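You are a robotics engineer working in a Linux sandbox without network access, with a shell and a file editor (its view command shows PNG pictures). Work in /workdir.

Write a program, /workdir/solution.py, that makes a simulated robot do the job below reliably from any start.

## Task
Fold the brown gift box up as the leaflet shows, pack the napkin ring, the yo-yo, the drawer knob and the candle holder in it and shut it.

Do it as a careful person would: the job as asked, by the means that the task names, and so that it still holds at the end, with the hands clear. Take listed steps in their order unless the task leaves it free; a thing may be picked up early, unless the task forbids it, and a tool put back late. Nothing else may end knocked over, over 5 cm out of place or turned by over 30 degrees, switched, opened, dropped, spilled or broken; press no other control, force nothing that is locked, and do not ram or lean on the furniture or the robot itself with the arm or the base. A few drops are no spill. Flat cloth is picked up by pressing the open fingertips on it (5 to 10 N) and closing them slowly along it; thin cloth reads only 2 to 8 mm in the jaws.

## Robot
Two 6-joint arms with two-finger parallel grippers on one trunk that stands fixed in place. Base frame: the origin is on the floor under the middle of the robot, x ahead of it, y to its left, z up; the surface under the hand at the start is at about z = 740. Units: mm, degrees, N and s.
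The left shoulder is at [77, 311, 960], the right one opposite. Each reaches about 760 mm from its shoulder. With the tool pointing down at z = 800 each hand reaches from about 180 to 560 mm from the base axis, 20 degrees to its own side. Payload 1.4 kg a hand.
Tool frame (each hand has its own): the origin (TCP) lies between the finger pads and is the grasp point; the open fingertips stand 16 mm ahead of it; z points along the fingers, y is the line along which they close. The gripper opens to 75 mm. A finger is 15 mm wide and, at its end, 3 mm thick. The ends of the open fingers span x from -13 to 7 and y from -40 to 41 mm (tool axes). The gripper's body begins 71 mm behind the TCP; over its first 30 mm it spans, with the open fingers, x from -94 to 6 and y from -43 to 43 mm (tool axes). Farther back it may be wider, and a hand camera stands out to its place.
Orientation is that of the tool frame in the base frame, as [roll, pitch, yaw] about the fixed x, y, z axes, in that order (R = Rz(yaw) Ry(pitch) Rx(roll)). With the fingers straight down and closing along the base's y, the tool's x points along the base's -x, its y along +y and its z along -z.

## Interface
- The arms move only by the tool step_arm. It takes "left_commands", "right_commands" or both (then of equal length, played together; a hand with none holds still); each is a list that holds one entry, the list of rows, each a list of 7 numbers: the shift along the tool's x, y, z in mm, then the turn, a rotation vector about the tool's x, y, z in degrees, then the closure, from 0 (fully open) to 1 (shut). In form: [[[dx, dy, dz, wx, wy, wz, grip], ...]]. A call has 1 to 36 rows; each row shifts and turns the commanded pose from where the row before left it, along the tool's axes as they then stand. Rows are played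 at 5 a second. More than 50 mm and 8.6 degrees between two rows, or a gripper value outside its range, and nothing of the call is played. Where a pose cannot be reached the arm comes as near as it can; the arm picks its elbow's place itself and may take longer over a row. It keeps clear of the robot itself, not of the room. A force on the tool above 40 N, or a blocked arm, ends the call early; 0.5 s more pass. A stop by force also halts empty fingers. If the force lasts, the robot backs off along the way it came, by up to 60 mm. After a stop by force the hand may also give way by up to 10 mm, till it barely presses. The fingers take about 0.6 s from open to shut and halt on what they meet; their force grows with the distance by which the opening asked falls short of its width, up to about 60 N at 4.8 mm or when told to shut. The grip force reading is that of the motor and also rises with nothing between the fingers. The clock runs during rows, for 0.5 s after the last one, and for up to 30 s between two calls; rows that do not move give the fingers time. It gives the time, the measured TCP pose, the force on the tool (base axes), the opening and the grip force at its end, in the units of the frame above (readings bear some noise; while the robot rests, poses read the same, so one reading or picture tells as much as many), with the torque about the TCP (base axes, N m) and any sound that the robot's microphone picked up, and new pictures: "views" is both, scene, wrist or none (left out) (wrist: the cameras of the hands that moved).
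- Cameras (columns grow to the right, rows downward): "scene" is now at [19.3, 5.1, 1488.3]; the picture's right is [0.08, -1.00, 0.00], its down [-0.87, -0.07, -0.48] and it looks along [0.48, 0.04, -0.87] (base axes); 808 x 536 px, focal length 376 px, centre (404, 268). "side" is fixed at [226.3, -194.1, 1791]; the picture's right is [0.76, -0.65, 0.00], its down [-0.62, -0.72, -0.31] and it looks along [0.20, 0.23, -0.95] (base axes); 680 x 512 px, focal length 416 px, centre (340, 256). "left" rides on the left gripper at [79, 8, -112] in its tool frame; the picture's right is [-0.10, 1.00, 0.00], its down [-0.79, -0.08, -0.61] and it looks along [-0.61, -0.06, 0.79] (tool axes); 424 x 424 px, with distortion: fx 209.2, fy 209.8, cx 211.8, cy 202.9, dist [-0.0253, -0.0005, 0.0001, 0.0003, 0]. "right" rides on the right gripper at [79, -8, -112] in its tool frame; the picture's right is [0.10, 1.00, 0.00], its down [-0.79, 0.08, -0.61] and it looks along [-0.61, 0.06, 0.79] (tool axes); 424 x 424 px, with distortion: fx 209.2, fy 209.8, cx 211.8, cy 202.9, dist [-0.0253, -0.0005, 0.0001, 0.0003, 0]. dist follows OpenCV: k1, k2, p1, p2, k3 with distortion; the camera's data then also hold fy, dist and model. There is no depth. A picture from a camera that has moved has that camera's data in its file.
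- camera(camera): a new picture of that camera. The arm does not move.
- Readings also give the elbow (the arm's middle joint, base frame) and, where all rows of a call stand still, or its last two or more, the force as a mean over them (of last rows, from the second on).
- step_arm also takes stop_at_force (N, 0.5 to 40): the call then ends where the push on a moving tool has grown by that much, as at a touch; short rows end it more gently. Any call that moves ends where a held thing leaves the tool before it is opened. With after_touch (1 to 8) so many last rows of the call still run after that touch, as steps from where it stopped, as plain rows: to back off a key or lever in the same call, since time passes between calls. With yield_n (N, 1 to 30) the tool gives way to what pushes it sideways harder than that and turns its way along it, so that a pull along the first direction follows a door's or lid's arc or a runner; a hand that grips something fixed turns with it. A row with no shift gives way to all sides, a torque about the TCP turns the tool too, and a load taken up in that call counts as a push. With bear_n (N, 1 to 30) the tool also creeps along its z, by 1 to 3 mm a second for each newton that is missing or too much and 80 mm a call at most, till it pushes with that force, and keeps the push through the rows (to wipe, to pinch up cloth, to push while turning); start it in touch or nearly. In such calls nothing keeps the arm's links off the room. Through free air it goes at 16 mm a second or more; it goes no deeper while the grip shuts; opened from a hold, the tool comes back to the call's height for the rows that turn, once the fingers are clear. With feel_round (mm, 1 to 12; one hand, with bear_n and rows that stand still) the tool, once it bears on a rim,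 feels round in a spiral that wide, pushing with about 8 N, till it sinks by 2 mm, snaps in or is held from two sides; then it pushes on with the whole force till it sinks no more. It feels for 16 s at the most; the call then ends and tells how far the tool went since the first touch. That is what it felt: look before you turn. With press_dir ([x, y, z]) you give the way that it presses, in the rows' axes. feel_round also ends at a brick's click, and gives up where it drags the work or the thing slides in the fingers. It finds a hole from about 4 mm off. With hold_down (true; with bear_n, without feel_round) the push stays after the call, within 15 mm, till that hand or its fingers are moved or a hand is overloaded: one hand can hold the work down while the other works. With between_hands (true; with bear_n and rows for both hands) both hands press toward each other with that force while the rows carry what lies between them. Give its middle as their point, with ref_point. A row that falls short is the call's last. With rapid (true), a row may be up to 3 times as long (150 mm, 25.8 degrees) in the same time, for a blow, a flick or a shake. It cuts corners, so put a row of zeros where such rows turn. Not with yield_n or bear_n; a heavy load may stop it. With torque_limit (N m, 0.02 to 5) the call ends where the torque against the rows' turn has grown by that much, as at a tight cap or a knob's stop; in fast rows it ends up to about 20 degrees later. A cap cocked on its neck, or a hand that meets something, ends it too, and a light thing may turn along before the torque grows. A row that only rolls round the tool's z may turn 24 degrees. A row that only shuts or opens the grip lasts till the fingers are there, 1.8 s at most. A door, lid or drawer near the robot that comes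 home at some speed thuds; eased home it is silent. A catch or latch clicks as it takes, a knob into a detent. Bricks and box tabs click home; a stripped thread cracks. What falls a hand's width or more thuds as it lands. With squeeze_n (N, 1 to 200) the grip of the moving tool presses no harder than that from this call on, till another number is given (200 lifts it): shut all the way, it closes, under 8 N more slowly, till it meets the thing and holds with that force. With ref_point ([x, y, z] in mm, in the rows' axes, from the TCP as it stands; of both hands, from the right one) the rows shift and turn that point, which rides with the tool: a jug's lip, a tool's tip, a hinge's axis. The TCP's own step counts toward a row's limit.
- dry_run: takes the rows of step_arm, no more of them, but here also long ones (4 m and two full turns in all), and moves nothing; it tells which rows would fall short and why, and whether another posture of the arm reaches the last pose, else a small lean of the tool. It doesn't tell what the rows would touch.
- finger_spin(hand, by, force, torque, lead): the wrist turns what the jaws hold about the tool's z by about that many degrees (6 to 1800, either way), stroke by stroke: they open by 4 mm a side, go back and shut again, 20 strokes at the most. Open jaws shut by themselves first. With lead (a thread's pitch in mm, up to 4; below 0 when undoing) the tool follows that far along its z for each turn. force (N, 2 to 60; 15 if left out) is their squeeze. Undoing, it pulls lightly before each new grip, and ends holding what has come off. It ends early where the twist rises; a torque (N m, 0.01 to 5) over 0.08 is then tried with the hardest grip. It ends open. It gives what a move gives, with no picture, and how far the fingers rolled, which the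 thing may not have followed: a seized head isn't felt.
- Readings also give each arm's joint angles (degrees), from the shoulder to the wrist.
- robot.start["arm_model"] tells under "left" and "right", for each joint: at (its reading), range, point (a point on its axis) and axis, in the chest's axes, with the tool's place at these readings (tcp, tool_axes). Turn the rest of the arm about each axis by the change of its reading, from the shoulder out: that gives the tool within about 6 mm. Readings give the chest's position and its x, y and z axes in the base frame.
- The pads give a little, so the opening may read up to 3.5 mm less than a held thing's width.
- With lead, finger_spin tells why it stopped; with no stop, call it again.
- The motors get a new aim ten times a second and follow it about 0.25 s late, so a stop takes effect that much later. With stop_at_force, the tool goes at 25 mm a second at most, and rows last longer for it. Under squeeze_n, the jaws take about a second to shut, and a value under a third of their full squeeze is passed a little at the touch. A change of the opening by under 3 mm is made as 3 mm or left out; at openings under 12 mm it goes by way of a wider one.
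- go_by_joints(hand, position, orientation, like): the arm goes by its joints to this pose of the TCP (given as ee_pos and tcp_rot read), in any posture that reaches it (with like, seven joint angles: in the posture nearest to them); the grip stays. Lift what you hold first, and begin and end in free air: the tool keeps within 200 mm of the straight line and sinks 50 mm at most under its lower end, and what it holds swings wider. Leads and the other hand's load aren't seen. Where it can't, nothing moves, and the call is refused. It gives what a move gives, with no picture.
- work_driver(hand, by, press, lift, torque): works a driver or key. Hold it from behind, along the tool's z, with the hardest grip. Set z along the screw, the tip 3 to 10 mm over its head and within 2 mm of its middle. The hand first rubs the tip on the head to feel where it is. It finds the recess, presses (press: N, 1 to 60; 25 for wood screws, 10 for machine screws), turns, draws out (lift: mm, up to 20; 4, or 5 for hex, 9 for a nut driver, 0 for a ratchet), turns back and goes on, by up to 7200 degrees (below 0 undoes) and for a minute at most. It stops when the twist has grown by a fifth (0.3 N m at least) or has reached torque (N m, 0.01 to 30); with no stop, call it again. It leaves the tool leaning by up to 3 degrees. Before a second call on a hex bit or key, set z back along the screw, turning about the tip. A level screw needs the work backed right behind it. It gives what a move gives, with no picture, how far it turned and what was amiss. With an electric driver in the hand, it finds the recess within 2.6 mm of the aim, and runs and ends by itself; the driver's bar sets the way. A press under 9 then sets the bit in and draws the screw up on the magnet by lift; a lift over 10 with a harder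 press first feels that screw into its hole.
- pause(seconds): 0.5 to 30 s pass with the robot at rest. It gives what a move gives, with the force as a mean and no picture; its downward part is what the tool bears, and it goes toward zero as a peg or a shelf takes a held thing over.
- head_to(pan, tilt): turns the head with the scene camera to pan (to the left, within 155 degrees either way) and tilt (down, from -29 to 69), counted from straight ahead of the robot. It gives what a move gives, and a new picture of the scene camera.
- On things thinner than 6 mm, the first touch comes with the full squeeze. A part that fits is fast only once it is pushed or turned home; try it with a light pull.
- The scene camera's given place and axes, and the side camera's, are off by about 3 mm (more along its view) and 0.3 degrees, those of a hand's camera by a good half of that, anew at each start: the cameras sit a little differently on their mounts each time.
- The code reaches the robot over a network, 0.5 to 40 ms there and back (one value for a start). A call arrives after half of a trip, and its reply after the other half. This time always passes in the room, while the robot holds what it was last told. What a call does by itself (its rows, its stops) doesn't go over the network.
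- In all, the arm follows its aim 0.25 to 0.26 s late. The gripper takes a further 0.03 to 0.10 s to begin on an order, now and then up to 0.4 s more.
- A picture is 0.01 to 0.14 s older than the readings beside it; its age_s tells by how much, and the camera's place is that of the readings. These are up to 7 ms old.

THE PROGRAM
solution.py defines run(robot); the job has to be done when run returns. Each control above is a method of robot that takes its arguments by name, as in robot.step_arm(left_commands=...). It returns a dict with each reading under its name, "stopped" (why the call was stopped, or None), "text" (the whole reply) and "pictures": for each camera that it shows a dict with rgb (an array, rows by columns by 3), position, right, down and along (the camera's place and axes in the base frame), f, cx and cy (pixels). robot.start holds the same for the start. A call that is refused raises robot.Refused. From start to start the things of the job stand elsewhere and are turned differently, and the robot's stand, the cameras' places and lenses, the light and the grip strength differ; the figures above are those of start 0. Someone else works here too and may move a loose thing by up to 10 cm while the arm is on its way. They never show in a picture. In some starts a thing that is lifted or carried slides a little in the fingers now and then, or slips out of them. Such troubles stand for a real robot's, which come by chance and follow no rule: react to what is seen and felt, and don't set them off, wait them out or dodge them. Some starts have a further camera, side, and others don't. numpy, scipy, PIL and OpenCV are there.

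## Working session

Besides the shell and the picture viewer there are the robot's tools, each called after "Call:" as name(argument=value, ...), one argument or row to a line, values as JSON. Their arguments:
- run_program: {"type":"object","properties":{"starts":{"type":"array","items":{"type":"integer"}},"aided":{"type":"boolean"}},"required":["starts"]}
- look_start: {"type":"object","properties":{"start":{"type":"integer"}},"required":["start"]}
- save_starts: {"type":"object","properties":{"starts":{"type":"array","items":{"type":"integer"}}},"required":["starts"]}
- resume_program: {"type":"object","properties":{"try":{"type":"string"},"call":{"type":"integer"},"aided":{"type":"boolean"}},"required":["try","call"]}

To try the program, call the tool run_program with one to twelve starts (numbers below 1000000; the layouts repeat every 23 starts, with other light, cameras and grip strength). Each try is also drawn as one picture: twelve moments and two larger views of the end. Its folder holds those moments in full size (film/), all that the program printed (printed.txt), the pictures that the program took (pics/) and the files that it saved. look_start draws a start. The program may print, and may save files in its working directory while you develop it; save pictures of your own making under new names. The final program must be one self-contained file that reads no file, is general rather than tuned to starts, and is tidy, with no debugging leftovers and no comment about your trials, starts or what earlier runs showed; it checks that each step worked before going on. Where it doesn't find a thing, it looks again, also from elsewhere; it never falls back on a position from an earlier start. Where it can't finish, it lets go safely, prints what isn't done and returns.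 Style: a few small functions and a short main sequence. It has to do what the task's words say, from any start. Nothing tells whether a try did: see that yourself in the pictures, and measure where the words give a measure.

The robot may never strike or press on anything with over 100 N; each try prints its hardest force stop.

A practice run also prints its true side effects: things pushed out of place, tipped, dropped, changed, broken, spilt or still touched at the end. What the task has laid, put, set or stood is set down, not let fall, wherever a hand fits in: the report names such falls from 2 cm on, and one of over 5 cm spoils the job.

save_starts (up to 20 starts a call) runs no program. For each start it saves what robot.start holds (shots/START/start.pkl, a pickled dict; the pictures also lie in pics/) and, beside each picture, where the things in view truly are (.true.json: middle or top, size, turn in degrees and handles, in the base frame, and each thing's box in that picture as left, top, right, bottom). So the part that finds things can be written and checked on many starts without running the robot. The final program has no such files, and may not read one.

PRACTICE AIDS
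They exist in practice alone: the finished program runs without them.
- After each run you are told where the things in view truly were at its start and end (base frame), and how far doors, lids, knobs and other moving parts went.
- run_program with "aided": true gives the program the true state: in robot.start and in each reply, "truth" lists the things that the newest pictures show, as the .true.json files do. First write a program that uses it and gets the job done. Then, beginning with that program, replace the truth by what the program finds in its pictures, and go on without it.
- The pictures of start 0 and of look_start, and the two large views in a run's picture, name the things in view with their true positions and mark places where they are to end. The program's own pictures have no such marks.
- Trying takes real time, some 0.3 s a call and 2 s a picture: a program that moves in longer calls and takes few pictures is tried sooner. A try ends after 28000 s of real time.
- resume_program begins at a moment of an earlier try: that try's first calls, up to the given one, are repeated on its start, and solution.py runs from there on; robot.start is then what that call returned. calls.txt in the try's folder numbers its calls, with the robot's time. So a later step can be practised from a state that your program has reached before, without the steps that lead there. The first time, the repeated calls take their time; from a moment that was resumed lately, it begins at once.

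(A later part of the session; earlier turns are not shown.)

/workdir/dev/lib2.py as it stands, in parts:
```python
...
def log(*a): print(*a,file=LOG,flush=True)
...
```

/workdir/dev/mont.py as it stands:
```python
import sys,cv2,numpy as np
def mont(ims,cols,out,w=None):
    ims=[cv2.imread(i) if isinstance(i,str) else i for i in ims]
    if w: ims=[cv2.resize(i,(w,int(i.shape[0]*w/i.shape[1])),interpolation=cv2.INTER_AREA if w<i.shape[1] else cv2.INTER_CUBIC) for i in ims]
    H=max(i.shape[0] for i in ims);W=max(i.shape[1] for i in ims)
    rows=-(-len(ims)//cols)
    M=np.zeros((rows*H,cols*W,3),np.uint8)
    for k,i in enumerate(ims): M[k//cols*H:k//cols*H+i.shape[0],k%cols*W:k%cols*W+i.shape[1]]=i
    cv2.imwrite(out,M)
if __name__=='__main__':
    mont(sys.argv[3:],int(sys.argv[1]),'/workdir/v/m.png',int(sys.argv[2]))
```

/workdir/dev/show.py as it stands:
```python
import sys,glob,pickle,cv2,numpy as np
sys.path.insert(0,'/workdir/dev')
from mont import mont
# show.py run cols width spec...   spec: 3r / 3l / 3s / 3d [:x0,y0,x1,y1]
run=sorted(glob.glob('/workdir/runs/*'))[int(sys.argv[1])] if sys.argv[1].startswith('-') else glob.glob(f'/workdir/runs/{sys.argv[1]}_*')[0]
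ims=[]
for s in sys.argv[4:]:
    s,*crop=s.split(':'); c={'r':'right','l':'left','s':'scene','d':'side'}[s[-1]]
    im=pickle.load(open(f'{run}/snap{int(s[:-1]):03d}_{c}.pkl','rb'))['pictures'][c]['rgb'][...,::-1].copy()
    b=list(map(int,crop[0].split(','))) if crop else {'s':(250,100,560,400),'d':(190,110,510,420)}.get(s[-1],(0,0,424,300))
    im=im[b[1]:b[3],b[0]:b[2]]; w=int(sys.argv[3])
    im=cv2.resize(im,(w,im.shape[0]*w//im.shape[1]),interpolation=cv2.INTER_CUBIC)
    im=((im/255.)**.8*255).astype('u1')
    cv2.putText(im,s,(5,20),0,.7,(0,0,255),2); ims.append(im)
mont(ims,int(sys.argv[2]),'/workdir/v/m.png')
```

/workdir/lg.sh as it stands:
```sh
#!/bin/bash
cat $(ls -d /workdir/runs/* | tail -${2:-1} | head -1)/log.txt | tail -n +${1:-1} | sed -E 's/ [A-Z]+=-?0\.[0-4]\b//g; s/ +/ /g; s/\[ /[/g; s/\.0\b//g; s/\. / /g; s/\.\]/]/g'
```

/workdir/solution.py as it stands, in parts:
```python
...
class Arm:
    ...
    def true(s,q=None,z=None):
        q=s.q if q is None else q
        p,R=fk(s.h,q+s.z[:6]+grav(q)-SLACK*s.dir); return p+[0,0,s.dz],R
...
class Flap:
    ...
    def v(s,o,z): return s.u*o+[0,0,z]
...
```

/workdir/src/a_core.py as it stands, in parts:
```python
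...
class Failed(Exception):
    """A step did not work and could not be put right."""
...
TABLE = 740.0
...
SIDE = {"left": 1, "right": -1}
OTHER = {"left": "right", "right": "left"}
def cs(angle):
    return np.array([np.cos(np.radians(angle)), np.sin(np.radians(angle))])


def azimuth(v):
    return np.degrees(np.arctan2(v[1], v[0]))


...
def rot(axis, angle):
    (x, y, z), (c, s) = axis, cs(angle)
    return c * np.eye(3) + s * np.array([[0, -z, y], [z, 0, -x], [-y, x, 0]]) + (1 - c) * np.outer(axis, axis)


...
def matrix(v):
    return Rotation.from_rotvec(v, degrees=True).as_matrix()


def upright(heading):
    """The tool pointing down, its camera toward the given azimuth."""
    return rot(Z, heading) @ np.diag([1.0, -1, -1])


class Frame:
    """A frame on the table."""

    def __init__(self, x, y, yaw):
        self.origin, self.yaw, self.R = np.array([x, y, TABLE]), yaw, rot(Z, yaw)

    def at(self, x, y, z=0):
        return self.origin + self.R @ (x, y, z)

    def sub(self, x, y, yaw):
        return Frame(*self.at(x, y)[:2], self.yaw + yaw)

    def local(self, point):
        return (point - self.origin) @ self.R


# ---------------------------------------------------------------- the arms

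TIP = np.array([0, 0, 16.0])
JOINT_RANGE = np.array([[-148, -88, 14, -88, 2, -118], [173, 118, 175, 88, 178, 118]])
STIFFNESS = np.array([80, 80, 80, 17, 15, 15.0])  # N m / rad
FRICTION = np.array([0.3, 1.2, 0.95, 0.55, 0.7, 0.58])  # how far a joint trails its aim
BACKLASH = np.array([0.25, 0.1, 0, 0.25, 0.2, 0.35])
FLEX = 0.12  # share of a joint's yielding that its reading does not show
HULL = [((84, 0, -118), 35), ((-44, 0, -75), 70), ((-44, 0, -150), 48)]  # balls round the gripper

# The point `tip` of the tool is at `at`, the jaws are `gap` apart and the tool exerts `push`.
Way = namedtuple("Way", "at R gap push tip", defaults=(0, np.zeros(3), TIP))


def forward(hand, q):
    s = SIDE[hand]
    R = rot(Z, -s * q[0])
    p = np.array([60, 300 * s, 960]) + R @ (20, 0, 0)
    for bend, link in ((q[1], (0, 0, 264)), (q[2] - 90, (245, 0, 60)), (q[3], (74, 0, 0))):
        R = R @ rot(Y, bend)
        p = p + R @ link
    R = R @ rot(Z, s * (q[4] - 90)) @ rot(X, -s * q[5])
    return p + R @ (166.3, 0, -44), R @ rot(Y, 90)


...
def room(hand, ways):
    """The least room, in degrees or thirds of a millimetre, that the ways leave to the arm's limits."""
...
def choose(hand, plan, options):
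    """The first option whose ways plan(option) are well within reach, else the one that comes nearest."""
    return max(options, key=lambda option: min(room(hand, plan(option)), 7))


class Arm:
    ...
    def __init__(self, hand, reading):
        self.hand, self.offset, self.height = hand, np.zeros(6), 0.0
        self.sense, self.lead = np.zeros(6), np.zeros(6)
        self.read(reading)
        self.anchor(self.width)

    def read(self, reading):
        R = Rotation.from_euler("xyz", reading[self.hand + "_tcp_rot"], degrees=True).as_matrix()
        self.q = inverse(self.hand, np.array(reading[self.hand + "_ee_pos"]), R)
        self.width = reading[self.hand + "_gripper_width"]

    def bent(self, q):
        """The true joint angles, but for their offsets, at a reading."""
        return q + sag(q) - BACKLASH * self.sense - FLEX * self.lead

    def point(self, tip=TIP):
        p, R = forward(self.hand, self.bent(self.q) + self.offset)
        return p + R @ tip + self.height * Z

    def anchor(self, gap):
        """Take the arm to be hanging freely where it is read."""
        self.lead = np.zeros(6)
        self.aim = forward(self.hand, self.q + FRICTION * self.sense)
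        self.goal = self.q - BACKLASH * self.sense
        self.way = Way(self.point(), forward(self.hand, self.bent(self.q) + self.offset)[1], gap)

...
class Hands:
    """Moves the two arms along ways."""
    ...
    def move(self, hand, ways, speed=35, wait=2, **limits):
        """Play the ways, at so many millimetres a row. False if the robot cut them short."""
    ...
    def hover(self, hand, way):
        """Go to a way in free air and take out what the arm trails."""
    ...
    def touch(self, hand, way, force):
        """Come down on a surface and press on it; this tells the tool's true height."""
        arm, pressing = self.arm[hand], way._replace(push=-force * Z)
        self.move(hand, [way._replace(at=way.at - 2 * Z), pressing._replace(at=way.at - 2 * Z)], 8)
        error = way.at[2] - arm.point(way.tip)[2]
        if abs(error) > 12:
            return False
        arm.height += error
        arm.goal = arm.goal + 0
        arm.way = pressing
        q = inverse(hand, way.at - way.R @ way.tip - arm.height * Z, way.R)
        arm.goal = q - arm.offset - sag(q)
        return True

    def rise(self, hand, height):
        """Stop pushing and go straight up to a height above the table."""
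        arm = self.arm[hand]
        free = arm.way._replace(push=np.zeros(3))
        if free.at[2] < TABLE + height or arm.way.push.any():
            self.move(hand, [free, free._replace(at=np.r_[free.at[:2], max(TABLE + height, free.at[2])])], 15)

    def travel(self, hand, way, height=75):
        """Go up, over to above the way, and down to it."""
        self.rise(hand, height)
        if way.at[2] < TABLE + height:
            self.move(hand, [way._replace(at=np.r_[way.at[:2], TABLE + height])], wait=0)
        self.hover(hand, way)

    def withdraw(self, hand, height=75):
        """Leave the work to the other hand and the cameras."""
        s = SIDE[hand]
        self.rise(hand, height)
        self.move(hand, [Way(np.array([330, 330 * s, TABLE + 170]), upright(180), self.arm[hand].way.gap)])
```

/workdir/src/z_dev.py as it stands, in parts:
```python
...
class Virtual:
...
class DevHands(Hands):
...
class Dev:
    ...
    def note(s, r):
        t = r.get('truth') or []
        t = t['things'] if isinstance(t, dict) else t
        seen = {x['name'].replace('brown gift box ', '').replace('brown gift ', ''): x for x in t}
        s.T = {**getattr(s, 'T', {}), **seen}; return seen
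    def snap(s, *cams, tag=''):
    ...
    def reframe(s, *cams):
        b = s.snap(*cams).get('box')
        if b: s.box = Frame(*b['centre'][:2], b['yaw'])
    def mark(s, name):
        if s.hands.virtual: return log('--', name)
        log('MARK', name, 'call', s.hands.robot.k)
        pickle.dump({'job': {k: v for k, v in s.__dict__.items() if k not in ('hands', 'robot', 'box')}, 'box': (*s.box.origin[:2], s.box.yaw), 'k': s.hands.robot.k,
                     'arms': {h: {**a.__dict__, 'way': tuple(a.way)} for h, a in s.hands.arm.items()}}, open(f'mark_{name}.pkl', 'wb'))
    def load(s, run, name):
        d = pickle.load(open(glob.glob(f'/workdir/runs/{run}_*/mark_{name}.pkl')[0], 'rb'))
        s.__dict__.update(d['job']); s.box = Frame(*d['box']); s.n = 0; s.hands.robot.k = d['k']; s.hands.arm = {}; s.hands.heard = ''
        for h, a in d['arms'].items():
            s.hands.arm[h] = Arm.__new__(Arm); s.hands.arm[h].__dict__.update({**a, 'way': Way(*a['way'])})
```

```bash
cd /workdir; python3 - <<'E'
s=open('src/a_core.py').read()
s=s.replace("        arm.goal = arm.goal + 0\n","")
s=s.replace('''def upright(heading):
    """The tool pointing down, its camera toward the given azimuth."""
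    return rot(Z, heading) @ np.diag([1.0, -1, -1])
''','''def tool(heading, toward=0, tilt=0):
    """The tool pointing down with its camera toward one azimuth, then leant toward another."""
    return rot(np.r_[cs(toward + 90), 0], tilt) @ rot(Z, heading) @ np.diag([1.0, -1, -1])


TIP = np.array([0, 0, 16.0])

# The point `tip` of the tool is at `at`, the jaws are `gap` apart and the tool exerts `push`.
Way = namedtuple("Way", "at R gap push tip", defaults=(0, np.zeros(3), TIP))
''')
s=s.replace('''TIP = np.array([0, 0, 16.0])
JOINT_RANGE''','JOINT_RANGE')
s=s.replace('''
# The point `tip` of the tool is at `at`, the jaws are `gap` apart and the tool exerts `push`.
Way = namedtuple("Way", "at R gap push tip", defaults=(0, np.zeros(3), TIP))


def forward''','''

def forward''')
s=s.replace('''    def local(self, point):
        return (point - self.origin) @ self.R
''','''    def local(self, point):
        return (point - self.origin) @ self.R

    def way(self, at, R, gap=0, push=(0, 0, 0), tip=TIP):
        return Way(self.at(*at), self.R @ R, gap, self.R @ push, tip)
''')
s=s.replace("upright(180)","tool(180)")
open('src/a_core.py','w').write(s)
E
cat > src/b_eye.py <<'E'


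# ---------------------------------------------------------------- the cameras

HALF_OUTLINE = [(70.5, 256.7), (82, 220), (87, 220), (87, 212.7), (124, 198.7), (124, 153.5), (121, 146.7),
                (113, 131.7), (100, 117.7), (95, 113.7), (95, 111.7), (125, 111.7), (135, 93), (135, 58.2),
                (136.5, 58.2), (136.5, -58.2), (135, -58.2), (135, -96.5), (125.5, -116.3), (95, -116.3),
                (95, -106.5), (88.3, -106.5), (88.3, -113.5), (85.7, -155.3), (67, -155.3), (66, -158.6),
                (35, -158.6), (34, -155.3)]
OUTLINE = np.array(HALF_OUTLINE + [(-x, y) for x, y in HALF_OUTLINE[::-1]])
MOUNT = {hand: (np.array([79.2, 7.7 * s, -112.1]), rot(Z, 90 + 5.58 * s) @ rot(X, -37.78)) for hand, s in SIDE.items()}


def border(polygon, step=4):
    """Points along the longer edges of a clockwise polygon, and the outward normals there."""
    points, normals = [], []
    for a, b in zip(polygon, np.roll(polygon, -1, 0)):
        length = np.linalg.norm(b - a)
        if length >= 9:
            t = (b - a) / length
            for d in np.linspace(2.5, length - 2.5, max(2, int(length / step))):
                points.append([*(a + d * t), 0])
                normals.append([-t[1], t[0], 0])
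    return np.array(points), np.array(normals)


class Picture:
    def __init__(self, data):
        self.data, self.position = data, np.array(data["position"], float)
        self.axes = Rotation.from_matrix(np.c_[data["right"], data["down"], data["along"]]).as_matrix()
        rgb = cv2.GaussianBlur(data["rgb"].astype("f4"), (0, 0), 0.7) + 4
        self.tan = np.log(rgb[..., 1] / rgb[..., 2]) + 0.25 * np.log(rgb[..., 1])
        self.dark = cv2.dilate((rgb.max(2) < 70).astype("u1"), np.ones((5, 5)))

    def mount(self, hand, q):
        """Place the camera on a hand whose true joint angles are q."""
        p, R = forward(hand, q)
        self.position, self.axes = p + R @ MOUNT[hand][0], R @ MOUNT[hand][1]
        return self

    def project(self, points):
        c, d = self.data, (points - self.position) @ self.axes
        xy = d[..., :2] / np.maximum(d[..., 2:], 1)
        r2 = np.minimum((xy * xy).sum(-1, keepdims=True), 4)
        k1, k2 = c.get("dist", (0, 0))[:2]
        return xy * (1 + r2 * (k1 + r2 * k2)) * (c["f"], c.get("fy", c["f"])) + (c["cx"], c["cy"])

    def outline(self, box, reach):
        """Points of the flat blank's rim, the pixels where the rim is seen near them, and its normals there."""
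        points, normals = border(OUTLINE)
        points, normals = points @ box.R.T + box.origin, normals @ box.R.T
        points[:, 2] += 3 * (((self.position - points) * normals).sum(1) < 0)
        uv = self.project(points)
        n = (self.project(points + np.cross(normals, Z)) - uv)[:, ::-1] * (-1, 1)
        n *= (np.sign(((self.project(points + normals) - uv) * n).sum(1)) / np.linalg.norm(n, axis=1))[:, None]
        offsets = np.arange(-reach - 1, reach + 1.01, 0.25)
        grid = (uv[:, None] + offsets[:, None] * n[:, None] - 0.5).astype("f4")
        profile = cv2.remap(self.tan, grid, None, cv2.INTER_LINEAR)
        fall = profile[:, :-8] - profile[:, 8:]
        fall[cv2.remap(self.dark, grid, None, cv2.INTER_NEAREST, borderValue=1)[:, 4:-4] > 0] = 0
        seen = fall.max(1) > 0.08
        return points[seen], (uv + offsets[4:-4][fall.argmax(1), None] * n)[seen], n[seen]

    def misfit(self, points, pixels, normals):
        return ((self.project(points) - pixels) * normals).sum(1)


def calibrate(arm, picture, box):
    """Refine the arm's joint offsets by one more picture that its hand took of the flat blank."""
    q, tries = arm.bent(arm.q), []
    for guess in [(0,) * 6] if arm.views else [(0,) * 6, (0, 1, -2, 3, 0, 0), (0, -1, 2, -2, 0, 0)]:
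        offset = arm.offset + guess
        for reach in (30, 20, 12, 8, 5, 3, 3):
            rim = picture.mount(arm.hand, q + offset).outline(box, reach)
            fit = least_squares(lambda o: np.r_[picture.mount(arm.hand, q + o).misfit(*rim), o / 3], offset,
                                loss="cauchy", f_scale=max(0.5, reach / 5), max_nfev=10)
            offset = fit.x
        tries.append(((abs(fit.fun) < 0.7).sum(), offset, rim))
    matched, offset, rim = max(tries, key=lambda each: each[0])
    if matched > 60:
        arm.views.append((picture, q, rim))
        arm.offset = least_squares(
            lambda o: np.concatenate([p.mount(arm.hand, q + o).misfit(*rim) for p, q, rim in arm.views] + [o / 2]),
            offset, loss="soft_l1", f_scale=2).x
        arm.anchor(arm.way.gap)
    return matched
E
sed -i 's/        self.hand, self.offset, self.height = hand, np.zeros(6), 0.0/        self.hand, self.offset, self.height, self.views = hand, np.zeros(6), 0.0, []/' src/a_core.py
cat > /tmp/reach.py <<'E'
exec(open('/workdir/src/a_core.py').read())
np.set_printoptions(precision=0,suppress=True)
# J4 etc. for right hand leaning away
for x,y in ((350,-90),(450,-90),(550,-90),(450,0),(350,0)):
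    for z in (20,100):
        print(x,y,z,[ (t,int(room('right',[Way(np.array([x,y,740.+z]),tool(180,0,t))]))) for t in (0,10,20,30)], [ (t,int(room('right',[Way(np.array([x,y,740.+z]),tool(180,90,t))]))) for t in (10,20,30)])
E
python3 /tmp/reach.py; python3 -c "
import pickle
d=pickle.load(open('/workdir/shots/3/start.pkl','rb'));print(d.keys()); print({k:v for k,v in d['pictures']['left'].items() if k!='rgb'})"
```

```text
350 -90 20 [(0, 32), (10, 34), (20, 20), (30, 5)] [(10, 32), (20, 27), (30, 15)]
350 -90 100 [(0, 32), (10, 20), (20, 7), (30, -6)] [(10, 23), (20, 13), (30, 2)]
450 -90 20 [(0, 31), (10, 10), (20, -9), (30, -16)] [(10, 20), (20, 6), (30, -9)]
450 -90 100 [(0, 16), (10, -11), (20, -17), (30, -24)] [(10, 5), (20, -12), (30, -17)]
550 -90 20 [(0, -8), (10, -8), (20, -9), (30, -16)] [(10, -8), (20, -8), (30, -8)]
550 -90 100 [(0, -8), (10, -9), (20, -16), (30, -23)] [(10, -8), (20, -9), (30, -14)]
450 0 20 [(0, 8), (10, -8), (20, -8), (30, -14)] [(10, -8), (20, -8), (30, -11)]
450 0 100 [(0, -8), (10, -9), (20, -15), (30, -22)] [(10, -8), (20, -13), (30, -19)]
350 0 20 [(0, 32), (10, 24), (20, 8), (30, -13)] [(10, 25), (20, 9), (30, -14)]
350 0 100 [(0, 24), (10, 11), (20, -5), (30, -22)] [(10, 11), (20, -6), (30, -23)]
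dict_keys(['stopped', 'text', 'clock', 'left_ee_pos', 'left_tcp_rot', 'left_wrist_force', 'left_ft_torque', 'left_gripper_width', 'left_finger_force', 'left_joint angles', 'left_elbow', 'right_ee_pos', 'right_tcp_rot', 'right_wrist_force', 'right_ft_torque', 'right_gripper_width', 'right_finger_force', 'right_joint angles', 'right_elbow', 'chest position', 'chest axes', 'head pan, tilt', 'pictures', 'arm_model'])
{'position': array([ 177.1,  101.9, 1119.8]), 'right': array([ 0.1053,  0.9944, -0.0049]), 'down': array([ 0.7839, -0.08  ,  0.6157]), 'along': array([ 0.6119, -0.0687, -0.7879]), 'f': 209.2, 'cx': 211.8, 'cy': 202.9, 'fy': 209.8, 'dist': array([-0.0253, -0.0005,  0.0001,  0.0003,  0.    ]), 'model': 'radial', 'age_s': 0.023}
```

```bash
cd /workdir; python3 - <<'E'
s=open('src/a_core.py').read()
i=s.index('class Frame:'); j=s.index('# ---------------------------------------------------------------- the arms')
s=s[:i]+'''class Frame:
    """A frame on the table; a mirrored one turns the right hand's moves into the left hand's."""

    def __init__(self, x, y, yaw, mirror=1):
        self.origin, self.yaw, self.mirror = np.array([x, y, TABLE]), yaw, mirror
        self.R = rot(Z, yaw) * (1, mirror, 1)

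    def at(self, x, y, z=0):
        return self.origin + self.R @ (x, y, z)

    def local(self, point):
        return (point - self.origin) @ self.R

    def sub(self, x, y, yaw=0, mirror=1):
        return Frame(*self.at(x, y)[:2], self.yaw + self.mirror * yaw, self.mirror * mirror)

    def side(self, hand):
        """This frame, with its x toward the given hand."""
        return self if hand == "right" else self.sub(0, 0, 180, -1)

    def way(self, at, R, gap=0, push=(0, 0, 0), tip=TIP):
        flip = (1, self.mirror, 1)
        return Way(self.at(*at), self.R @ R * flip, gap, self.R @ push, np.multiply(tip, flip))


'''+s[j:]
s=s.replace('''    def rise(self, hand, height):''','''    def insist(self, hand, most):
        """Push harder, up to a force, till the tool is where its last way put it."""
        arm = self.arm[hand]
        for _ in range(4):
            way, force = arm.way, np.linalg.norm(arm.way.push)
            lag = (way.at - arm.point(way.tip)) @ way.push / force
            if lag < 1 or force >= most:
                break
            self.move(hand, [way._replace(push=way.push / force * min(force + 0.5 + 0.25 * lag, most))])

    def rise(self, hand, height):''')
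open('src/a_core.py','w').write(s)
E
cat > src/c_task.py <<'E'


# ---------------------------------------------------------------- the job

FOLDING_POSE = Frame(430, 0, -90)
PACKING_POSE = Frame(370, 60, -180)
WALL, HALF_WIDTH, HALF_DEPTH = 45, 91.5, 61.5


def xz(v, y=0):
    return np.array([v[0], y, v[1]])


def under(angle, tilt, length, depth=11):
    """Where, out and up from its hinge, a shut fingertip holds a flap at an angle."""
    face = 103 - tilt
    if angle < face:
        return length * cs(angle) + 1.5 * cs(angle - 90) - depth * cs(face) + 2.5 * cs(face - 90) + (0, 1.5)
    return (length - depth) * cs(angle) + 4 * cs(angle - 90) + (0, 1.5)


def fingertip(gap, side=1):
    return np.array([0, side * gap / 2, 16])


class Job:
    def __init__(self, hands):
        self.hands = hands

    def facing(self):
        """The box's frame, or that frame turned round, whichever has its y away from the robot."""
        return self.box if self.box.R[0, 1] > 0 else self.box.sub(0, 0, 180)

    def calibrate(self):
        centre = Frame(np.clip(self.box.origin[0], 390, 420), np.clip(self.box.origin[1], -80, 80), -90)
        for hand in SIDE:
            for at, R in (((90, -80, 140), tool(-100, -30, 15)), ((100, -70, 90), tool(-70, 0, 25)),
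                          ((70, -90, 70), tool(-110, -60, 5))):
                self.hands.move(hand, [centre.side(hand).way(at, R)])
                self.calibrate_by(hand)
            self.hands.withdraw(hand)

    def calibrate_by(self, hand):
        picture = Picture(self.hands.robot.camera(camera=hand)["pictures"][hand])
        return calibrate(self.hands.arm[hand], picture, self.box)

    def hold(self, hand, way, force=16):
        """Press the card down with the shut fingertips."""
        self.hands.travel(hand, way._replace(at=way.at + 20 * Z))
        if not self.hands.touch(hand, way, force):
            raise Failed("the card is not where the hand pressed")

    def drag(self, goal):
        """Slide the flat blank under a fingertip till its middle is at the goal."""
        for _ in range(3):
            shift = goal - self.box.origin
            if np.linalg.norm(shift) < 25:
                return
            hand = "left" if self.box.origin[1] > 0 else "right"
            start = Way(self.box.at(0, 0, 3), tool(180, 125 * SIDE[hand], 15))
            along = shift / np.linalg.norm(shift)
            self.hold(hand, start, 12)
            pull, end = 10 * along - 12 * Z, start.at + shift - 10 * along
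            self.hands.move(hand, [start._replace(push=pull), Way(end, start.R, 0, pull), Way(end, start.R, 0, -6 * Z)], 10)
            self.hands.withdraw(hand)
            self.look()

    def crease_side(self, hand):
        """Start a side's fold: one hand holds it down while the other lifts the blank by its far edge."""
        lifter, hands = OTHER[hand], self.hands
        self.hold(hand, self.facing().side(hand).way((114, 0, 3), tool(-90, 0, 25)))
        hinge, span = self.facing().side(lifter).sub(-HALF_WIDTH, 0), 2 * HALF_WIDTH + WALL

        def way(at, push=(0, 0)):
            return hinge.way(xz(at), tool(-90, 0, 12), 30, xz(push), fingertip(30, 1 if tool(-90)[0, 1] > 0 else -1))

        def arc(angles):
            return [way((span - 3) * cs(a), -6 * cs(a)) for a in angles]

        hands.travel(lifter, way((span + 14, 20)))
        hands.touch(lifter, way((span + 12, 0)), 6)
        hands.move(lifter, [way((span, 0), (-10, -6)), way((span - 2, 0), (-8, -3))], 4)
        hands.move(lifter, arc(range(0, 46, 5)), 8)
        self.peek(lifter)
        hands.move(lifter, arc(range(45, 9, -5)) + [way((span - 3) * cs(8), (-2, 0)), way((span + 25, 25))], 12)
        hands.rise(lifter, 75)
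        hands.rise(hand, 75)

    def sweep(self, hand, hinge, R, length, top, force, start=20):
        """Fold a flap that stands off the table over to an angle, with a finger behind it."""
        def way(at, push=(0, 0)):
            return hinge.way(xz(at), R, 0, xz(push))

        def arc(angles, share):
            return [way(under(a, 40, length), force * np.clip(share(a), 0, 1) * cs(a + 90)) for a in angles]

        self.hands.travel(hand, way((length + 24, 15)))
        self.hands.move(hand, [way((length + 12, 1)), way((length - 6, 1))], 10)
        self.hands.move(hand, arc(range(start, top + 1, 5), lambda a: (a - 20) / (top - 40)), 5)
        self.hands.insist(hand, 2 * force)
        self.peek(hand)
        self.hands.move(hand, arc(range(top, 70, -10), lambda a: (a - top + 50) / 50) + [way((length, 55))], 8)

    def fold_side(self, hand):
        self.hold(OTHER[hand], self.facing().side(OTHER[hand]).way((10, 0, 3), tool(-90, 0, 25)))
        self.sweep(hand, self.facing().side(hand).sub(HALF_WIDTH, 0), tool(-90, 0, 40), WALL, 155, 5.5)
        self.hands.rise(hand, 75)

    def fold_ear(self, hand, end, top=150):
        """Swing an ear in, at the front (end = -1) or the back (1) of a standing side."""
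        frame, wall = self.box.side(hand), self.angle(hand + " side")
        up, inward, along = xz(cs(wall)), xz(cs(wall + 90)), end * Y

        def way(angle, off=0, lift=0):
            c, s = cs(angle)
            behind = s * along - c * inward
            at = (HALF_WIDTH, end * 58.2, 1.5) + 24 * up + 34 * (c * along + s * inward)
            at += behind * (1.5 + off + 10 * abs(c) + 6 * abs(s))
            return frame.way(at + lift * Z, tool(0, 0, 20), 0, -behind * np.clip(angle / 70, 0, 2) * (off == 0))

        self.hands.travel(hand, way(0, 14))
        self.hands.move(hand, [way(a) for a in range(0, top + 1, 10)], 6)
        self.peek(hand)
        self.hands.move(hand, [way(a, 2) for a in range(top, 59, -15)] + [way(60, 2, 50)], 12)

    def pinch(self, hand, way):
        """Take hold of a standing wall."""
        back = way._replace(at=way.at - 50 * way.R[:, 2], gap=36)
        self.hands.travel(hand, back)
        self.hands.hover(hand, way._replace(gap=36))
        self.hands.move(hand, [way], wait=5)

    def let_go(self, hand):
        way = self.hands.arm[hand].way._replace(push=np.zeros(3))
        self.hands.move(hand, [way])
        self.hands.move(hand, [way._replace(gap=30)] * 4 + [way._replace(gap=30, at=way.at - 50 * way.R[:, 2])], 15)

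    def side_grip(self, hand, y, lean):
        """The point and the tool's axes for pinching a side, leant toward the front by an angle."""
        wall = self.angle(hand + " side")
        return xz((HALF_WIDTH, 1.5) + 16 * cs(wall), y), rot(Y, 90 - wall) @ tool(-90, -90, lean)

    def crease_end(self, hand, end, top=48):
        """Start the fold of the front or back wall by tipping the tray onto it."""
        frame, pivot = self.box.side(hand), np.array([0, end * HALF_DEPTH, 0])
        at, R = self.side_grip(hand, end * 25, 15 + end * 25)

        def way(angle):
            turn = rot(X, -end * angle)
            return frame.way(pivot + turn @ (at - pivot), turn @ R, 0, -min(angle / 3, 7) * Z)

        self.pinch(hand, way(0))
        self.hands.move(hand, [way(a) for a in range(0, top + 1, 6)], 4)
        self.peek(hand, "scene")
        self.hands.move(hand, [way(a) for a in range(top, -1, -6)], 6)
        self.let_go(hand)

    def move_thing(self, hand, start, goal):
        hands = self.hands
        options = [tool(180, azimuth((60, 300 * SIDE[hand]) - start[:2]), t) for t in (0, 10, 20, 30, 40)]
        R = choose(hand, lambda R: [Way(p + z * Z, R, tip=np.zeros(3)) for p in (start, goal) for z in (22, 75)], options)
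        way = Way(start + 22 * Z, R, 75, tip=np.zeros(3))
        hands.travel(hand, way)
        hands.move(hand, [way._replace(gap=0)], wait=5)
        hands.travel(hand, way._replace(at=goal + 22 * Z, gap=0))
        hands.move(hand, [hands.arm[hand].way._replace(gap=75)], wait=4)
        hands.rise(hand, 75)
E
cat > src/y_job.py <<'E'

THINGS = ('napkin ring', 'yo-yo', 'drawer knob', 'candle holder')
class DevJob(Dev, Job):
    def __init__(s, robot):
        Job.__init__(s, DevHands(robot)); s.hands.job = s; s.T = {}; s.note(robot.start)
    def look(s, *cams): s.reframe(*(cams or ('scene',)))
    def peek(s, *cams): s.snap(*cams, tag='peek')
    def angle(s, name):
        if s.hands.virtual: return 82
        return s.T[name]['now']
    def calibrate_by(s, hand):
        if s.hands.virtual: return
        m = Job.calibrate_by(s, hand); log('calib', hand, m, np.round(s.hands.arm[hand].offset, 1).tolist())
E
cat > mk.sh <<'E'
#!/bin/bash
cd /workdir; cat src/[a-c]_*.py src/z_dev.py src/y_job.py "$@" > solution.py; python3 -m py_compile solution.py
E
cat > dev/f1.py <<'E'
def run(robot):
    j = DevJob(robot); H = j.hands; V = H.virtual
    if V: j.box = Frame(391,-45,-92)
    for h in SIDE: H.withdraw(h)
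    j.look(); j.calibrate(); j.snap('left','right')
    if not V:
        for n, g in (('yo-yo',(330,350)),('napkin ring',(450,350)),('candle holder',(330,-390)),('drawer knob',(450,-390))):
            j.move_thing('left' if g[1]>0 else 'right', np.r_[j.T[n]['centre'][:2],740], np.r_[g,740])
    for h in SIDE: H.withdraw(h)
    if V: j.box = FOLDING_POSE
    j.drag(FOLDING_POSE.origin); j.mark('placed')
    for h in SIDE: j.crease_side(h); j.look('left','right')
    j.mark('creased')
    for h in SIDE: j.fold_side(h); j.look(h)
    j.mark('sides')
    if not V: return
    for h in SIDE:
        H.withdraw(h)
    for h in SIDE:
        j.hold(OTHER[h], j.box.side(OTHER[h]).way((30,0,3), tool(-90,0,25)))
        for e in (1,-1): j.fold_ear(h,e)
        H.withdraw(h); H.withdraw(OTHER[h])
    j.crease_end('right',-1); j.crease_end('right',1)
E
cat > vr.sh <<'E'
#!/bin/bash
mkdir -p /tmp/vr; cd /tmp/vr; python3 -c "
exec(open('/workdir/solution.py').read())
run(Virtual(${1:-3}))"; cat log.txt
E
chmod +x vr.sh; ./mk.sh dev/f1.py && ./vr.sh
```

```text
-- placed
-- creased
-- sides
```

Call:
run_program(
  starts=[3],
  aided=true,
)

```text
start 3: the program crashed; ended at 3 s after 1 calls; force stops 0; side effects: none; picture: runs/037_start3/film.png
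truly, at the start (base frame, mm): brown gift box middle [391.0, -45.0, 741.0], turned -92.0 degrees; napkin ring middle [543.0, 216.0, 754.0], turned -150.0 degrees; brown gift box inside top [393.0, -45.0, 743.0], turned -92.0 degrees; yo-yo middle [321.0, 174.0, 754.0], turned -76.0 degrees; drawer knob middle [587.0, -268.0, 753.0], turned -73.0 degrees; candle holder middle [376.0, -261.0, 753.0], turned 103.0 degrees; brown gift box left front ear middle [308.0, 71.0, 741.0], turned to -0.0 degrees (shut 90.0, open 0.0); brown gift box right front ear middle [301.0, -157.0, 741.0], turned to -0.0 degrees (shut 90.0, open 0.0); brown gift box inner wall middle [256.0, -42.0, 741.0], turned to -0.0 degrees (shut 90.0, open 0.0); brown gift box left side middle [394.0, 69.0, 741.0], turned to 0.0 degrees (shut 90.0, open 0.0); brown gift box wall top middle [281.0, -42.0, 741.0], turned to -0.0 degrees (shut 90.0, open 0.0); brown gift box right side middle [388.0, -159.0, 741.0], turned to 0.0 degrees (shut 90.0, open 0.0); brown gift box front wall middle [307.0, -43.0, 741.0], turned to -0.0 degrees (shut 90.0, open 0.0); brown gift box right back ear middle [472.0, -161.0, 741.0], turned to 0.0 degrees (shut 90.0, open 0.0); brown gift box left back ear middle [478.0, 66.0, 741.0], turned to 0.0 degrees (shut 90.0, open 0.0); brown gift box back wall middle [476.0, -48.0, 741.0], turned to -0.0 degrees (shut 90.0, open 0.0)
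truly, at the end (base frame, mm): brown gift box middle [391.0, -45.0, 741.0], turned -92.0 degrees; napkin ring middle [543.0, 216.0, 754.0], turned -150.0 degrees; brown gift box inside top [393.0, -45.0, 743.0], turned -92.0 degrees; yo-yo middle [321.0, 174.0, 754.0], turned -76.0 degrees; drawer knob middle [587.0, -268.0, 753.0], turned -73.0 degrees; candle holder middle [376.0, -261.0, 753.0], turned 103.0 degrees; brown gift box right front ear middle [301.0, -157.0, 741.0], turned to -0.0 degrees (shut 90.0, open 0.0); brown gift box right side middle [388.0, -159.0, 741.0], turned to 0.0 degrees (shut 90.0, open 0.0); brown gift box wall top middle [281.0, -42.0, 741.0], turned to -0.0 degrees (shut 90.0, open 0.0); brown gift box front wall middle [307.0, -43.0, 741.0], turned to -0.0 degrees (shut 90.0, open 0.0); brown gift box inner wall middle [256.0, -42.0, 741.0], turned to -0.0 degrees (shut 90.0, open 0.0); brown gift box left front ear middle [308.0, 71.0, 741.0], turned to -0.0 degrees (shut 90.0, open 0.0); brown gift box left side middle [394.0, 69.0, 741.0], turned to 0.0 degrees (shut 90.0, open 0.0); brown gift box right back ear middle [472.0, -161.0, 741.0], turned to 0.0 degrees (shut 90.0, open 0.0); brown gift box left back ear middle [478.0, 66.0, 741.0], turned to 0.0 degrees (shut 90.0, open 0.0); brown gift box back wall middle [476.0, -48.0, 741.0], turned to -0.0 degrees (shut 90.0, open 0.0)
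truly, parts that move: brown gift box left front ear turns from 90 (shut) to 0 (open) degrees: -0 at the start, -0 to -0 on the way, -0 at the end; brown gift box right front ear turns from 90 (shut) to 0 (open) degrees: -0 at the start, -0 to -0 on the way, -0 at the end; brown gift box inner wall turns from 90 (shut) to 0 (open) degrees: -0 at the start, -0 to -0 on the way, -0 at the end; brown gift box left side turns from 90 (shut) to 0 (open) degrees: 0 at the start, 0 to 0 on the way, 0 at the end; brown gift box wall top turns from 90 (shut) to 0 (open) degrees: -0 at the start, -0 to -0 on the way, -0 at the end; brown gift box right side turns from 90 (shut) to 0 (open) degrees: 0 at the start, 0 to 0 on the way, 0 at the end; brown gift box front wall turns from 90 (shut) to 0 (open) degrees: -0 at the start, -0 to -0 on the way, -0 at the end; brown gift box right back ear turns from 90 (shut) to 0 (open) degrees: 0 at the start, 0 to 0 on the way, 0 at the end
Traceback (most recent call last):
  File "solution.py", line 633, in run
    for h in SIDE: H.withdraw(h)
                   ~~~~~~~~~~^^^
  File "solution.py", line 280, in withdraw
    self.move(hand, [Way(np.array([330, 330 * s, TABLE + 170]), tool(180), self.arm[hand].way.gap)])
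    ~~~~~~~~~^^^^^^^^^^^^^^^^^^^^^^^^^^^^^^^^^^^^^^^^^^^^^^^^^^^^^^^^^^^^^^^^^^^^^^^^^^^^^^^^^^^^^^^
  File "solution.py", line 577, in move
    h0 = len(s.heard); ok = super().move(hand, ways, speed, wait, **limits); w = ways[-1]; B = s.job.box
                                                                                               ^^^^^^^^^
AttributeError: 'DevJob' object has no attribute 'box'
```

```bash
cd /workdir; sed -i 's/s.hands.job = s; s.T = {};/s.hands.job = s; s.box = FOLDING_POSE; s.T = {};/' src/y_job.py
cat > dev/fake.py <<'E'
# crash check: an ideal robot that answers like the real one
import pickle, json, glob, sys
exec(open('/workdir/solution.py').read())
class Fake:
    class Refused(Exception): pass
    def __init__(s, n):
        s.start = pickle.load(open(f'/workdir/shots/{n}/start.pkl', 'rb')); T = {}
        for m in (n, 0, 5, 13, 7):
            for f in glob.glob(f'/workdir/shots/{m}/pics/*.true.json'):
                for t in json.load(open(f))['things']: T.setdefault(t['name'], t)
        s.start['truth'] = list(T.values()); s.r = dict(s.start)
        s.p = {h: (np.array(s.r[h + '_ee_pos']), Rotation.from_euler('xyz', s.r[h + '_tcp_rot'], degrees=True).as_matrix()) for h in SIDE}
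    def step_arm(s, **kw):
        for h in SIDE:
            p, R = s.p[h]
            for r in kw.get(h + '_commands', [[]])[0]:
                assert len(kw[h + '_commands'][0]) <= 36 and np.linalg.norm(r[:3]) <= 50 and np.linalg.norm(r[3:6]) <= 8.6
                p = p + R @ r[:3]; R = R @ matrix(r[3:6]); s.r[h + '_gripper_width'] = 75 * (1 - r[6])
            s.p[h] = p, R; s.r[h + '_ee_pos'] = p + [0, 0, max(0, 752 - p[2])]; s.r[h + '_tcp_rot'] = Rotation.from_matrix(R).as_euler('xyz', degrees=True)
        s.r['text'] = ''; s.r['clock'] += 1; return dict(s.r)
    def camera(s, camera): return {'pictures': {camera: s.start['pictures'][camera]}, 'truth': s.start['truth']}
    def head_to(s, **kw): return {**s.r, **s.camera('scene')}
    def pause(s, **kw): return dict(s.r)
Hands.touch = lambda s, hand, way, force: s.move(hand, [way._replace(push=-force * Z)]) or True
run(Fake(int(sys.argv[1]) if len(sys.argv) > 1 else 3)); print('no crash')
E
./mk.sh dev/f1.py && cd /tmp/vr && time python3 /workdir/dev/fake.py 2>&1 | tail -5
```

```text
no crash
real	0m2.292s
user	0m2.443s
sys	0m0.040s
```

Call:
run_program(
  starts=[3],
  aided=true,
)

```text
start 3: the program crashed; ended at 129 s after 87 calls; force stops 0; side effects: none; picture: runs/038_start3/film.png
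truly, at the start (base frame, mm): brown gift box middle [391.0, -45.0, 741.0], turned -92.0 degrees; napkin ring middle [543.0, 216.0, 754.0], turned -150.0 degrees; brown gift box inside top [393.0, -45.0, 743.0], turned -92.0 degrees; yo-yo middle [321.0, 174.0, 754.0], turned -76.0 degrees; drawer knob middle [587.0, -268.0, 753.0], turned -73.0 degrees; candle holder middle [376.0, -261.0, 753.0], turned 103.0 degrees; brown gift box left front ear middle [308.0, 71.0, 741.0], turned to -0.0 degrees (shut 90.0, open 0.0); brown gift box right front ear middle [301.0, -157.0, 741.0], turned to -0.0 degrees (shut 90.0, open 0.0); brown gift box inner wall middle [256.0, -42.0, 741.0], turned to -0.0 degrees (shut 90.0, open 0.0); brown gift box left side middle [394.0, 69.0, 741.0], turned to 0.0 degrees (shut 90.0, open 0.0); brown gift box wall top middle [281.0, -42.0, 741.0], turned to -0.0 degrees (shut 90.0, open 0.0); brown gift box right side middle [388.0, -159.0, 741.0], turned to 0.0 degrees (shut 90.0, open 0.0); brown gift box front wall middle [307.0, -43.0, 741.0], turned to -0.0 degrees (shut 90.0, open 0.0); brown gift box right back ear middle [472.0, -161.0, 741.0], turned to 0.0 degrees (shut 90.0, open 0.0); brown gift box left back ear middle [478.0, 66.0, 741.0], turned to 0.0 degrees (shut 90.0, open 0.0); brown gift box back wall middle [476.0, -48.0, 741.0], turned to -0.0 degrees (shut 90.0, open 0.0)
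truly, at the end (base frame, mm): brown gift box middle [423.0, -4.0, 741.0], turned -95.0 degrees; napkin ring middle [457.0, 342.0, 754.0], turned -153.0 degrees; brown gift box inside top [425.0, -4.0, 743.0], turned -95.0 degrees; yo-yo middle [337.0, 345.0, 754.0], turned -77.0 degrees; drawer knob middle [551.0, -273.0, 753.0], turned 73.0 degrees; candle holder middle [334.0, -386.0, 753.0], turned 105.0 degrees; brown gift box left front ear middle [346.0, 117.0, 742.0], turned to 0.0 degrees (shut 90.0, open 0.0); brown gift box right front ear middle [327.0, -110.0, 742.0], turned to 0.0 degrees (shut 90.0, open 0.0); brown gift box right side middle [413.0, -118.0, 742.0], turned to 0.2 degrees (shut 90.0, open 0.0); brown gift box left side middle [433.0, 110.0, 742.0], turned to 0.2 degrees (shut 90.0, open 0.0); brown gift box right back ear middle [497.0, -125.0, 742.0], turned to 0.2 degrees (shut 90.0, open 0.0); brown gift box left back ear middle [516.0, 102.0, 742.0], turned to 0.2 degrees (shut 90.0, open 0.0); brown gift box wall top middle [313.0, 5.0, 742.0], turned to 0.0 degrees (shut 90.0, open 0.0); brown gift box inner wall middle [288.0, 7.0, 742.0], turned to 0.0 degrees (shut 90.0, open 0.0); brown gift box front wall middle [339.0, 3.0, 742.0], turned to 0.1 degrees (shut 90.0, open 0.0); brown gift box right lid wing middle [580.0, -121.0, 742.0], turned to 0.0 degrees (shut 90.0, open 0.0)
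truly, parts that move: brown gift box left front ear turns from 90 (shut) to 0 (open) degrees: -0 at the start, -0 to -0 on the way, 0 at the end; brown gift box right front ear turns from 90 (shut) to 0 (open) degrees: -0 at the start, -0 to -0 on the way, 0 at the end; brown gift box inner wall turns from 90 (shut) to 0 (open) degrees: -0 at the start, -0 to -0 on the way, 0 at the end; brown gift box left side turns from 90 (shut) to 0 (open) degrees: 0 at the start, 0 to 0.2 on the way, 0.2 at the end; brown gift box wall top turns from 90 (shut) to 0 (open) degrees: -0 at the start, -0 to -0 on the way, 0 at the end; brown gift box right side turns from 90 (shut) to 0 (open) degrees: 0 at the start, 0 to 0.2 on the way, 0.2 at the end; brown gift box front wall turns from 90 (shut) to 0 (open) degrees: -0 at the start, -0 to 0.1 on the way, 0.1 at the end; brown gift box right back ear turns from 90 (shut) to 0 (open) degrees: 0 at the start, 0 to 0.2 on the way, 0.2 at the end
Traceback (most recent call last):
  File "solution.py", line 640, in run
    j.drag(FOLDING_POSE.origin); j.mark('placed')
                                 ~~~~~~^^^^^^^^^^
  File "solution.py", line 610, in mark
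    pickle.dump({'job': {k: v for k, v in s.__dict__.items() if k not in ('hands', 'robot', 'box')}, 'box': (*s.box.origin[:2], s.box.yaw), 'k': s.hands.robot.k,
    ~~~~~~~~~~~^^^^^^^^^^^^^^^^^^^^^^^^^^^^^^^^^^^^^^^^^^^^^^^^^^^^^^^^^^^^^^^^^^^^^^^^^^^^^^^^^^^^^^^^^^^^^^^^^^^^^^^^^^^^^^^^^^^^^^^^^^^^^^^^^^^^^^^^^^^^^^^^^^
_pickle.PicklingError: Can't pickle <class '<run_path>.Picture'>: import of module '<run_path>' failed
```

```bash
cd /workdir; ./lg.sh
```

```text
 #0 [391, -45, 741] -92 0 
7 l calibrate<run [-88 -84 138] e [-1 -1 -2] F [-2 -2 -1] w0 
calib left 212 [-1.1, -0.4, -0, 0.9, -0.6, -0.3]
10 l calibrate<run [-97 -73 91] e [1 1 1] F [-0 -0 1] w0 
calib left 208 [-1.7, -0.7, 1.3, -0.5, -1.4, -1]
12 l calibrate<run [-68 -92 71] e [-1 0 1] F [-3 -2 1] w0 
calib left 169 [-1.8, -0.7, 1.2, -0.3, -1.4, -1]
19 r calibrate<run [94 -78 143] e [1 -2 3] F [1 2 0] w0 
calib right 201 [-1.6, 1.2, -1.1, 1.1, -1.6, 1.5]
21 r calibrate<run [101 -68 87] e [-2 -2 -3] F [-0 -4 -0] w0 
calib right 191 [-1.5, 1, -0.8, 0.9, -1.5, 1.5]
24 r calibrate<run [76 -84 69] e [3 3 -1] F [2 -1 0] w0 
calib right 147 [-2.1, 1.4, -1.4, 1.6, -1.9, 0.9]
 #1 [391, -45, 741] -92 0 
34 l move_thing<run [-217 -78 21] e [-1 -0 -1] F [0 0 -0] w49 
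43 l move_thing<run [-394 -69 9] e [-0 1 2] F [-1 1 -1] w74.9 
54 l move_thing<run [-267 142 21] e [-0 -1 -1] F [-1 -2 3] w42.3 
64 l move_thing<run [-396 46 3] e [1 -7 -4] F [0 0 2] w74.9 
74 r move_thing<run [214 -3 22] e [-2 4 0] F [0 2 2] w31.8 
84 r move_thing<run [357 -19 3] e [7 23 -6] F [-1 -2 1] w74.5 
94 r move_thing<run [216 207 22] e [-0 3 0] F [0 -1 1] w0 
105 r move_thing<run [343 73 22] e [0 2 -0] F [-1 -2 1] w74.5 
120 r touch<touch [1 -4 -1] e [1 -4 -2] F [0 0 16] w0 
 height r 4.5 
124 r drag<run [-50 40 2] e [-11 9 -1] F [-1 0 5] w0 
 #2 [423, -4, 741] -95 0 
MARK placed call 87
```

```bash
cd /workdir; ls runs/038_start3 runs/038_start3/film | head -50; python3 dev/show.py -1 2 600 1l:0,0,424,300 1r:0,0,424,300
```

```text
runs/038_start3:
calls.txt
film
film.png
log.txt
mark_placed.pkl
pics
printed.txt
snap000_scene.pkl
snap001_left.pkl
snap001_right.pkl
snap002_scene.pkl
solution.py

runs/038_start3/film:
00_0s.png
01_10s.png
02_24s.png
03_35s.png
04_48s.png
05_60s.png
06_77s.png
07_89s.png
08_101s.png
09_113s.png
10_129s.png
11_129s.png
```

View /workdir/v/m.png

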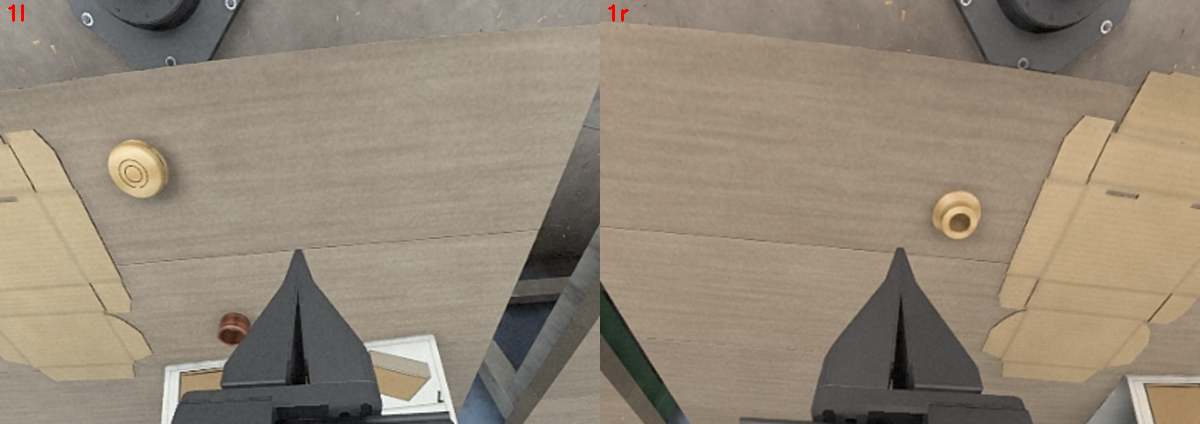

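```bash
cd /workdir; sed -i "s/{\*\*a.__dict__, 'way': tuple(a.way)}/{**a.__dict__, 'way': tuple(a.way), 'views': []}/" src/z_dev.py
python3 - <<'E'
s=open('src/c_task.py').read()
s=s.replace("def move_thing(self, hand, start, goal):\n        hands = self.hands\n","def move_thing(self, hand, name, goal):\n        hands, start = self.hands, self.find(name)\n")
s=s.replace("""        hands.travel(hand, way)
        hands.move(hand, [way._replace(gap=0)], wait=5)""","""        hands.travel(hand, way._replace(at=start + 70 * Z))
        way = way._replace(at=self.find(name, hand) + 22 * Z)
        hands.hover(hand, way)
        hands.move(hand, [way._replace(gap=0)], wait=5)
        self.peek(hand)""")
s=s.replace("fingertip(30, 1 if tool(-90)[0, 1] > 0 else -1)","fingertip(30, -1)")
open('src/c_task.py','w').write(s)
s=open('dev/f1.py').read()
s=s.replace("np.r_[j.T[n]['centre'][:2],740]","n")
open('dev/f1.py','w').write(s)
E
cat >> src/y_job.py <<'E'
    def find(s, name, *cams):
        if cams: s.snap(*cams); log(name, s.T[name]['centre'])
        return np.r_[s.T[name]['centre'][:2], 740]
E
./mk.sh dev/f1.py && cd /tmp/vr && python3 /workdir/dev/fake.py 2>&1 | tail -5
```

```text
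no crash
```

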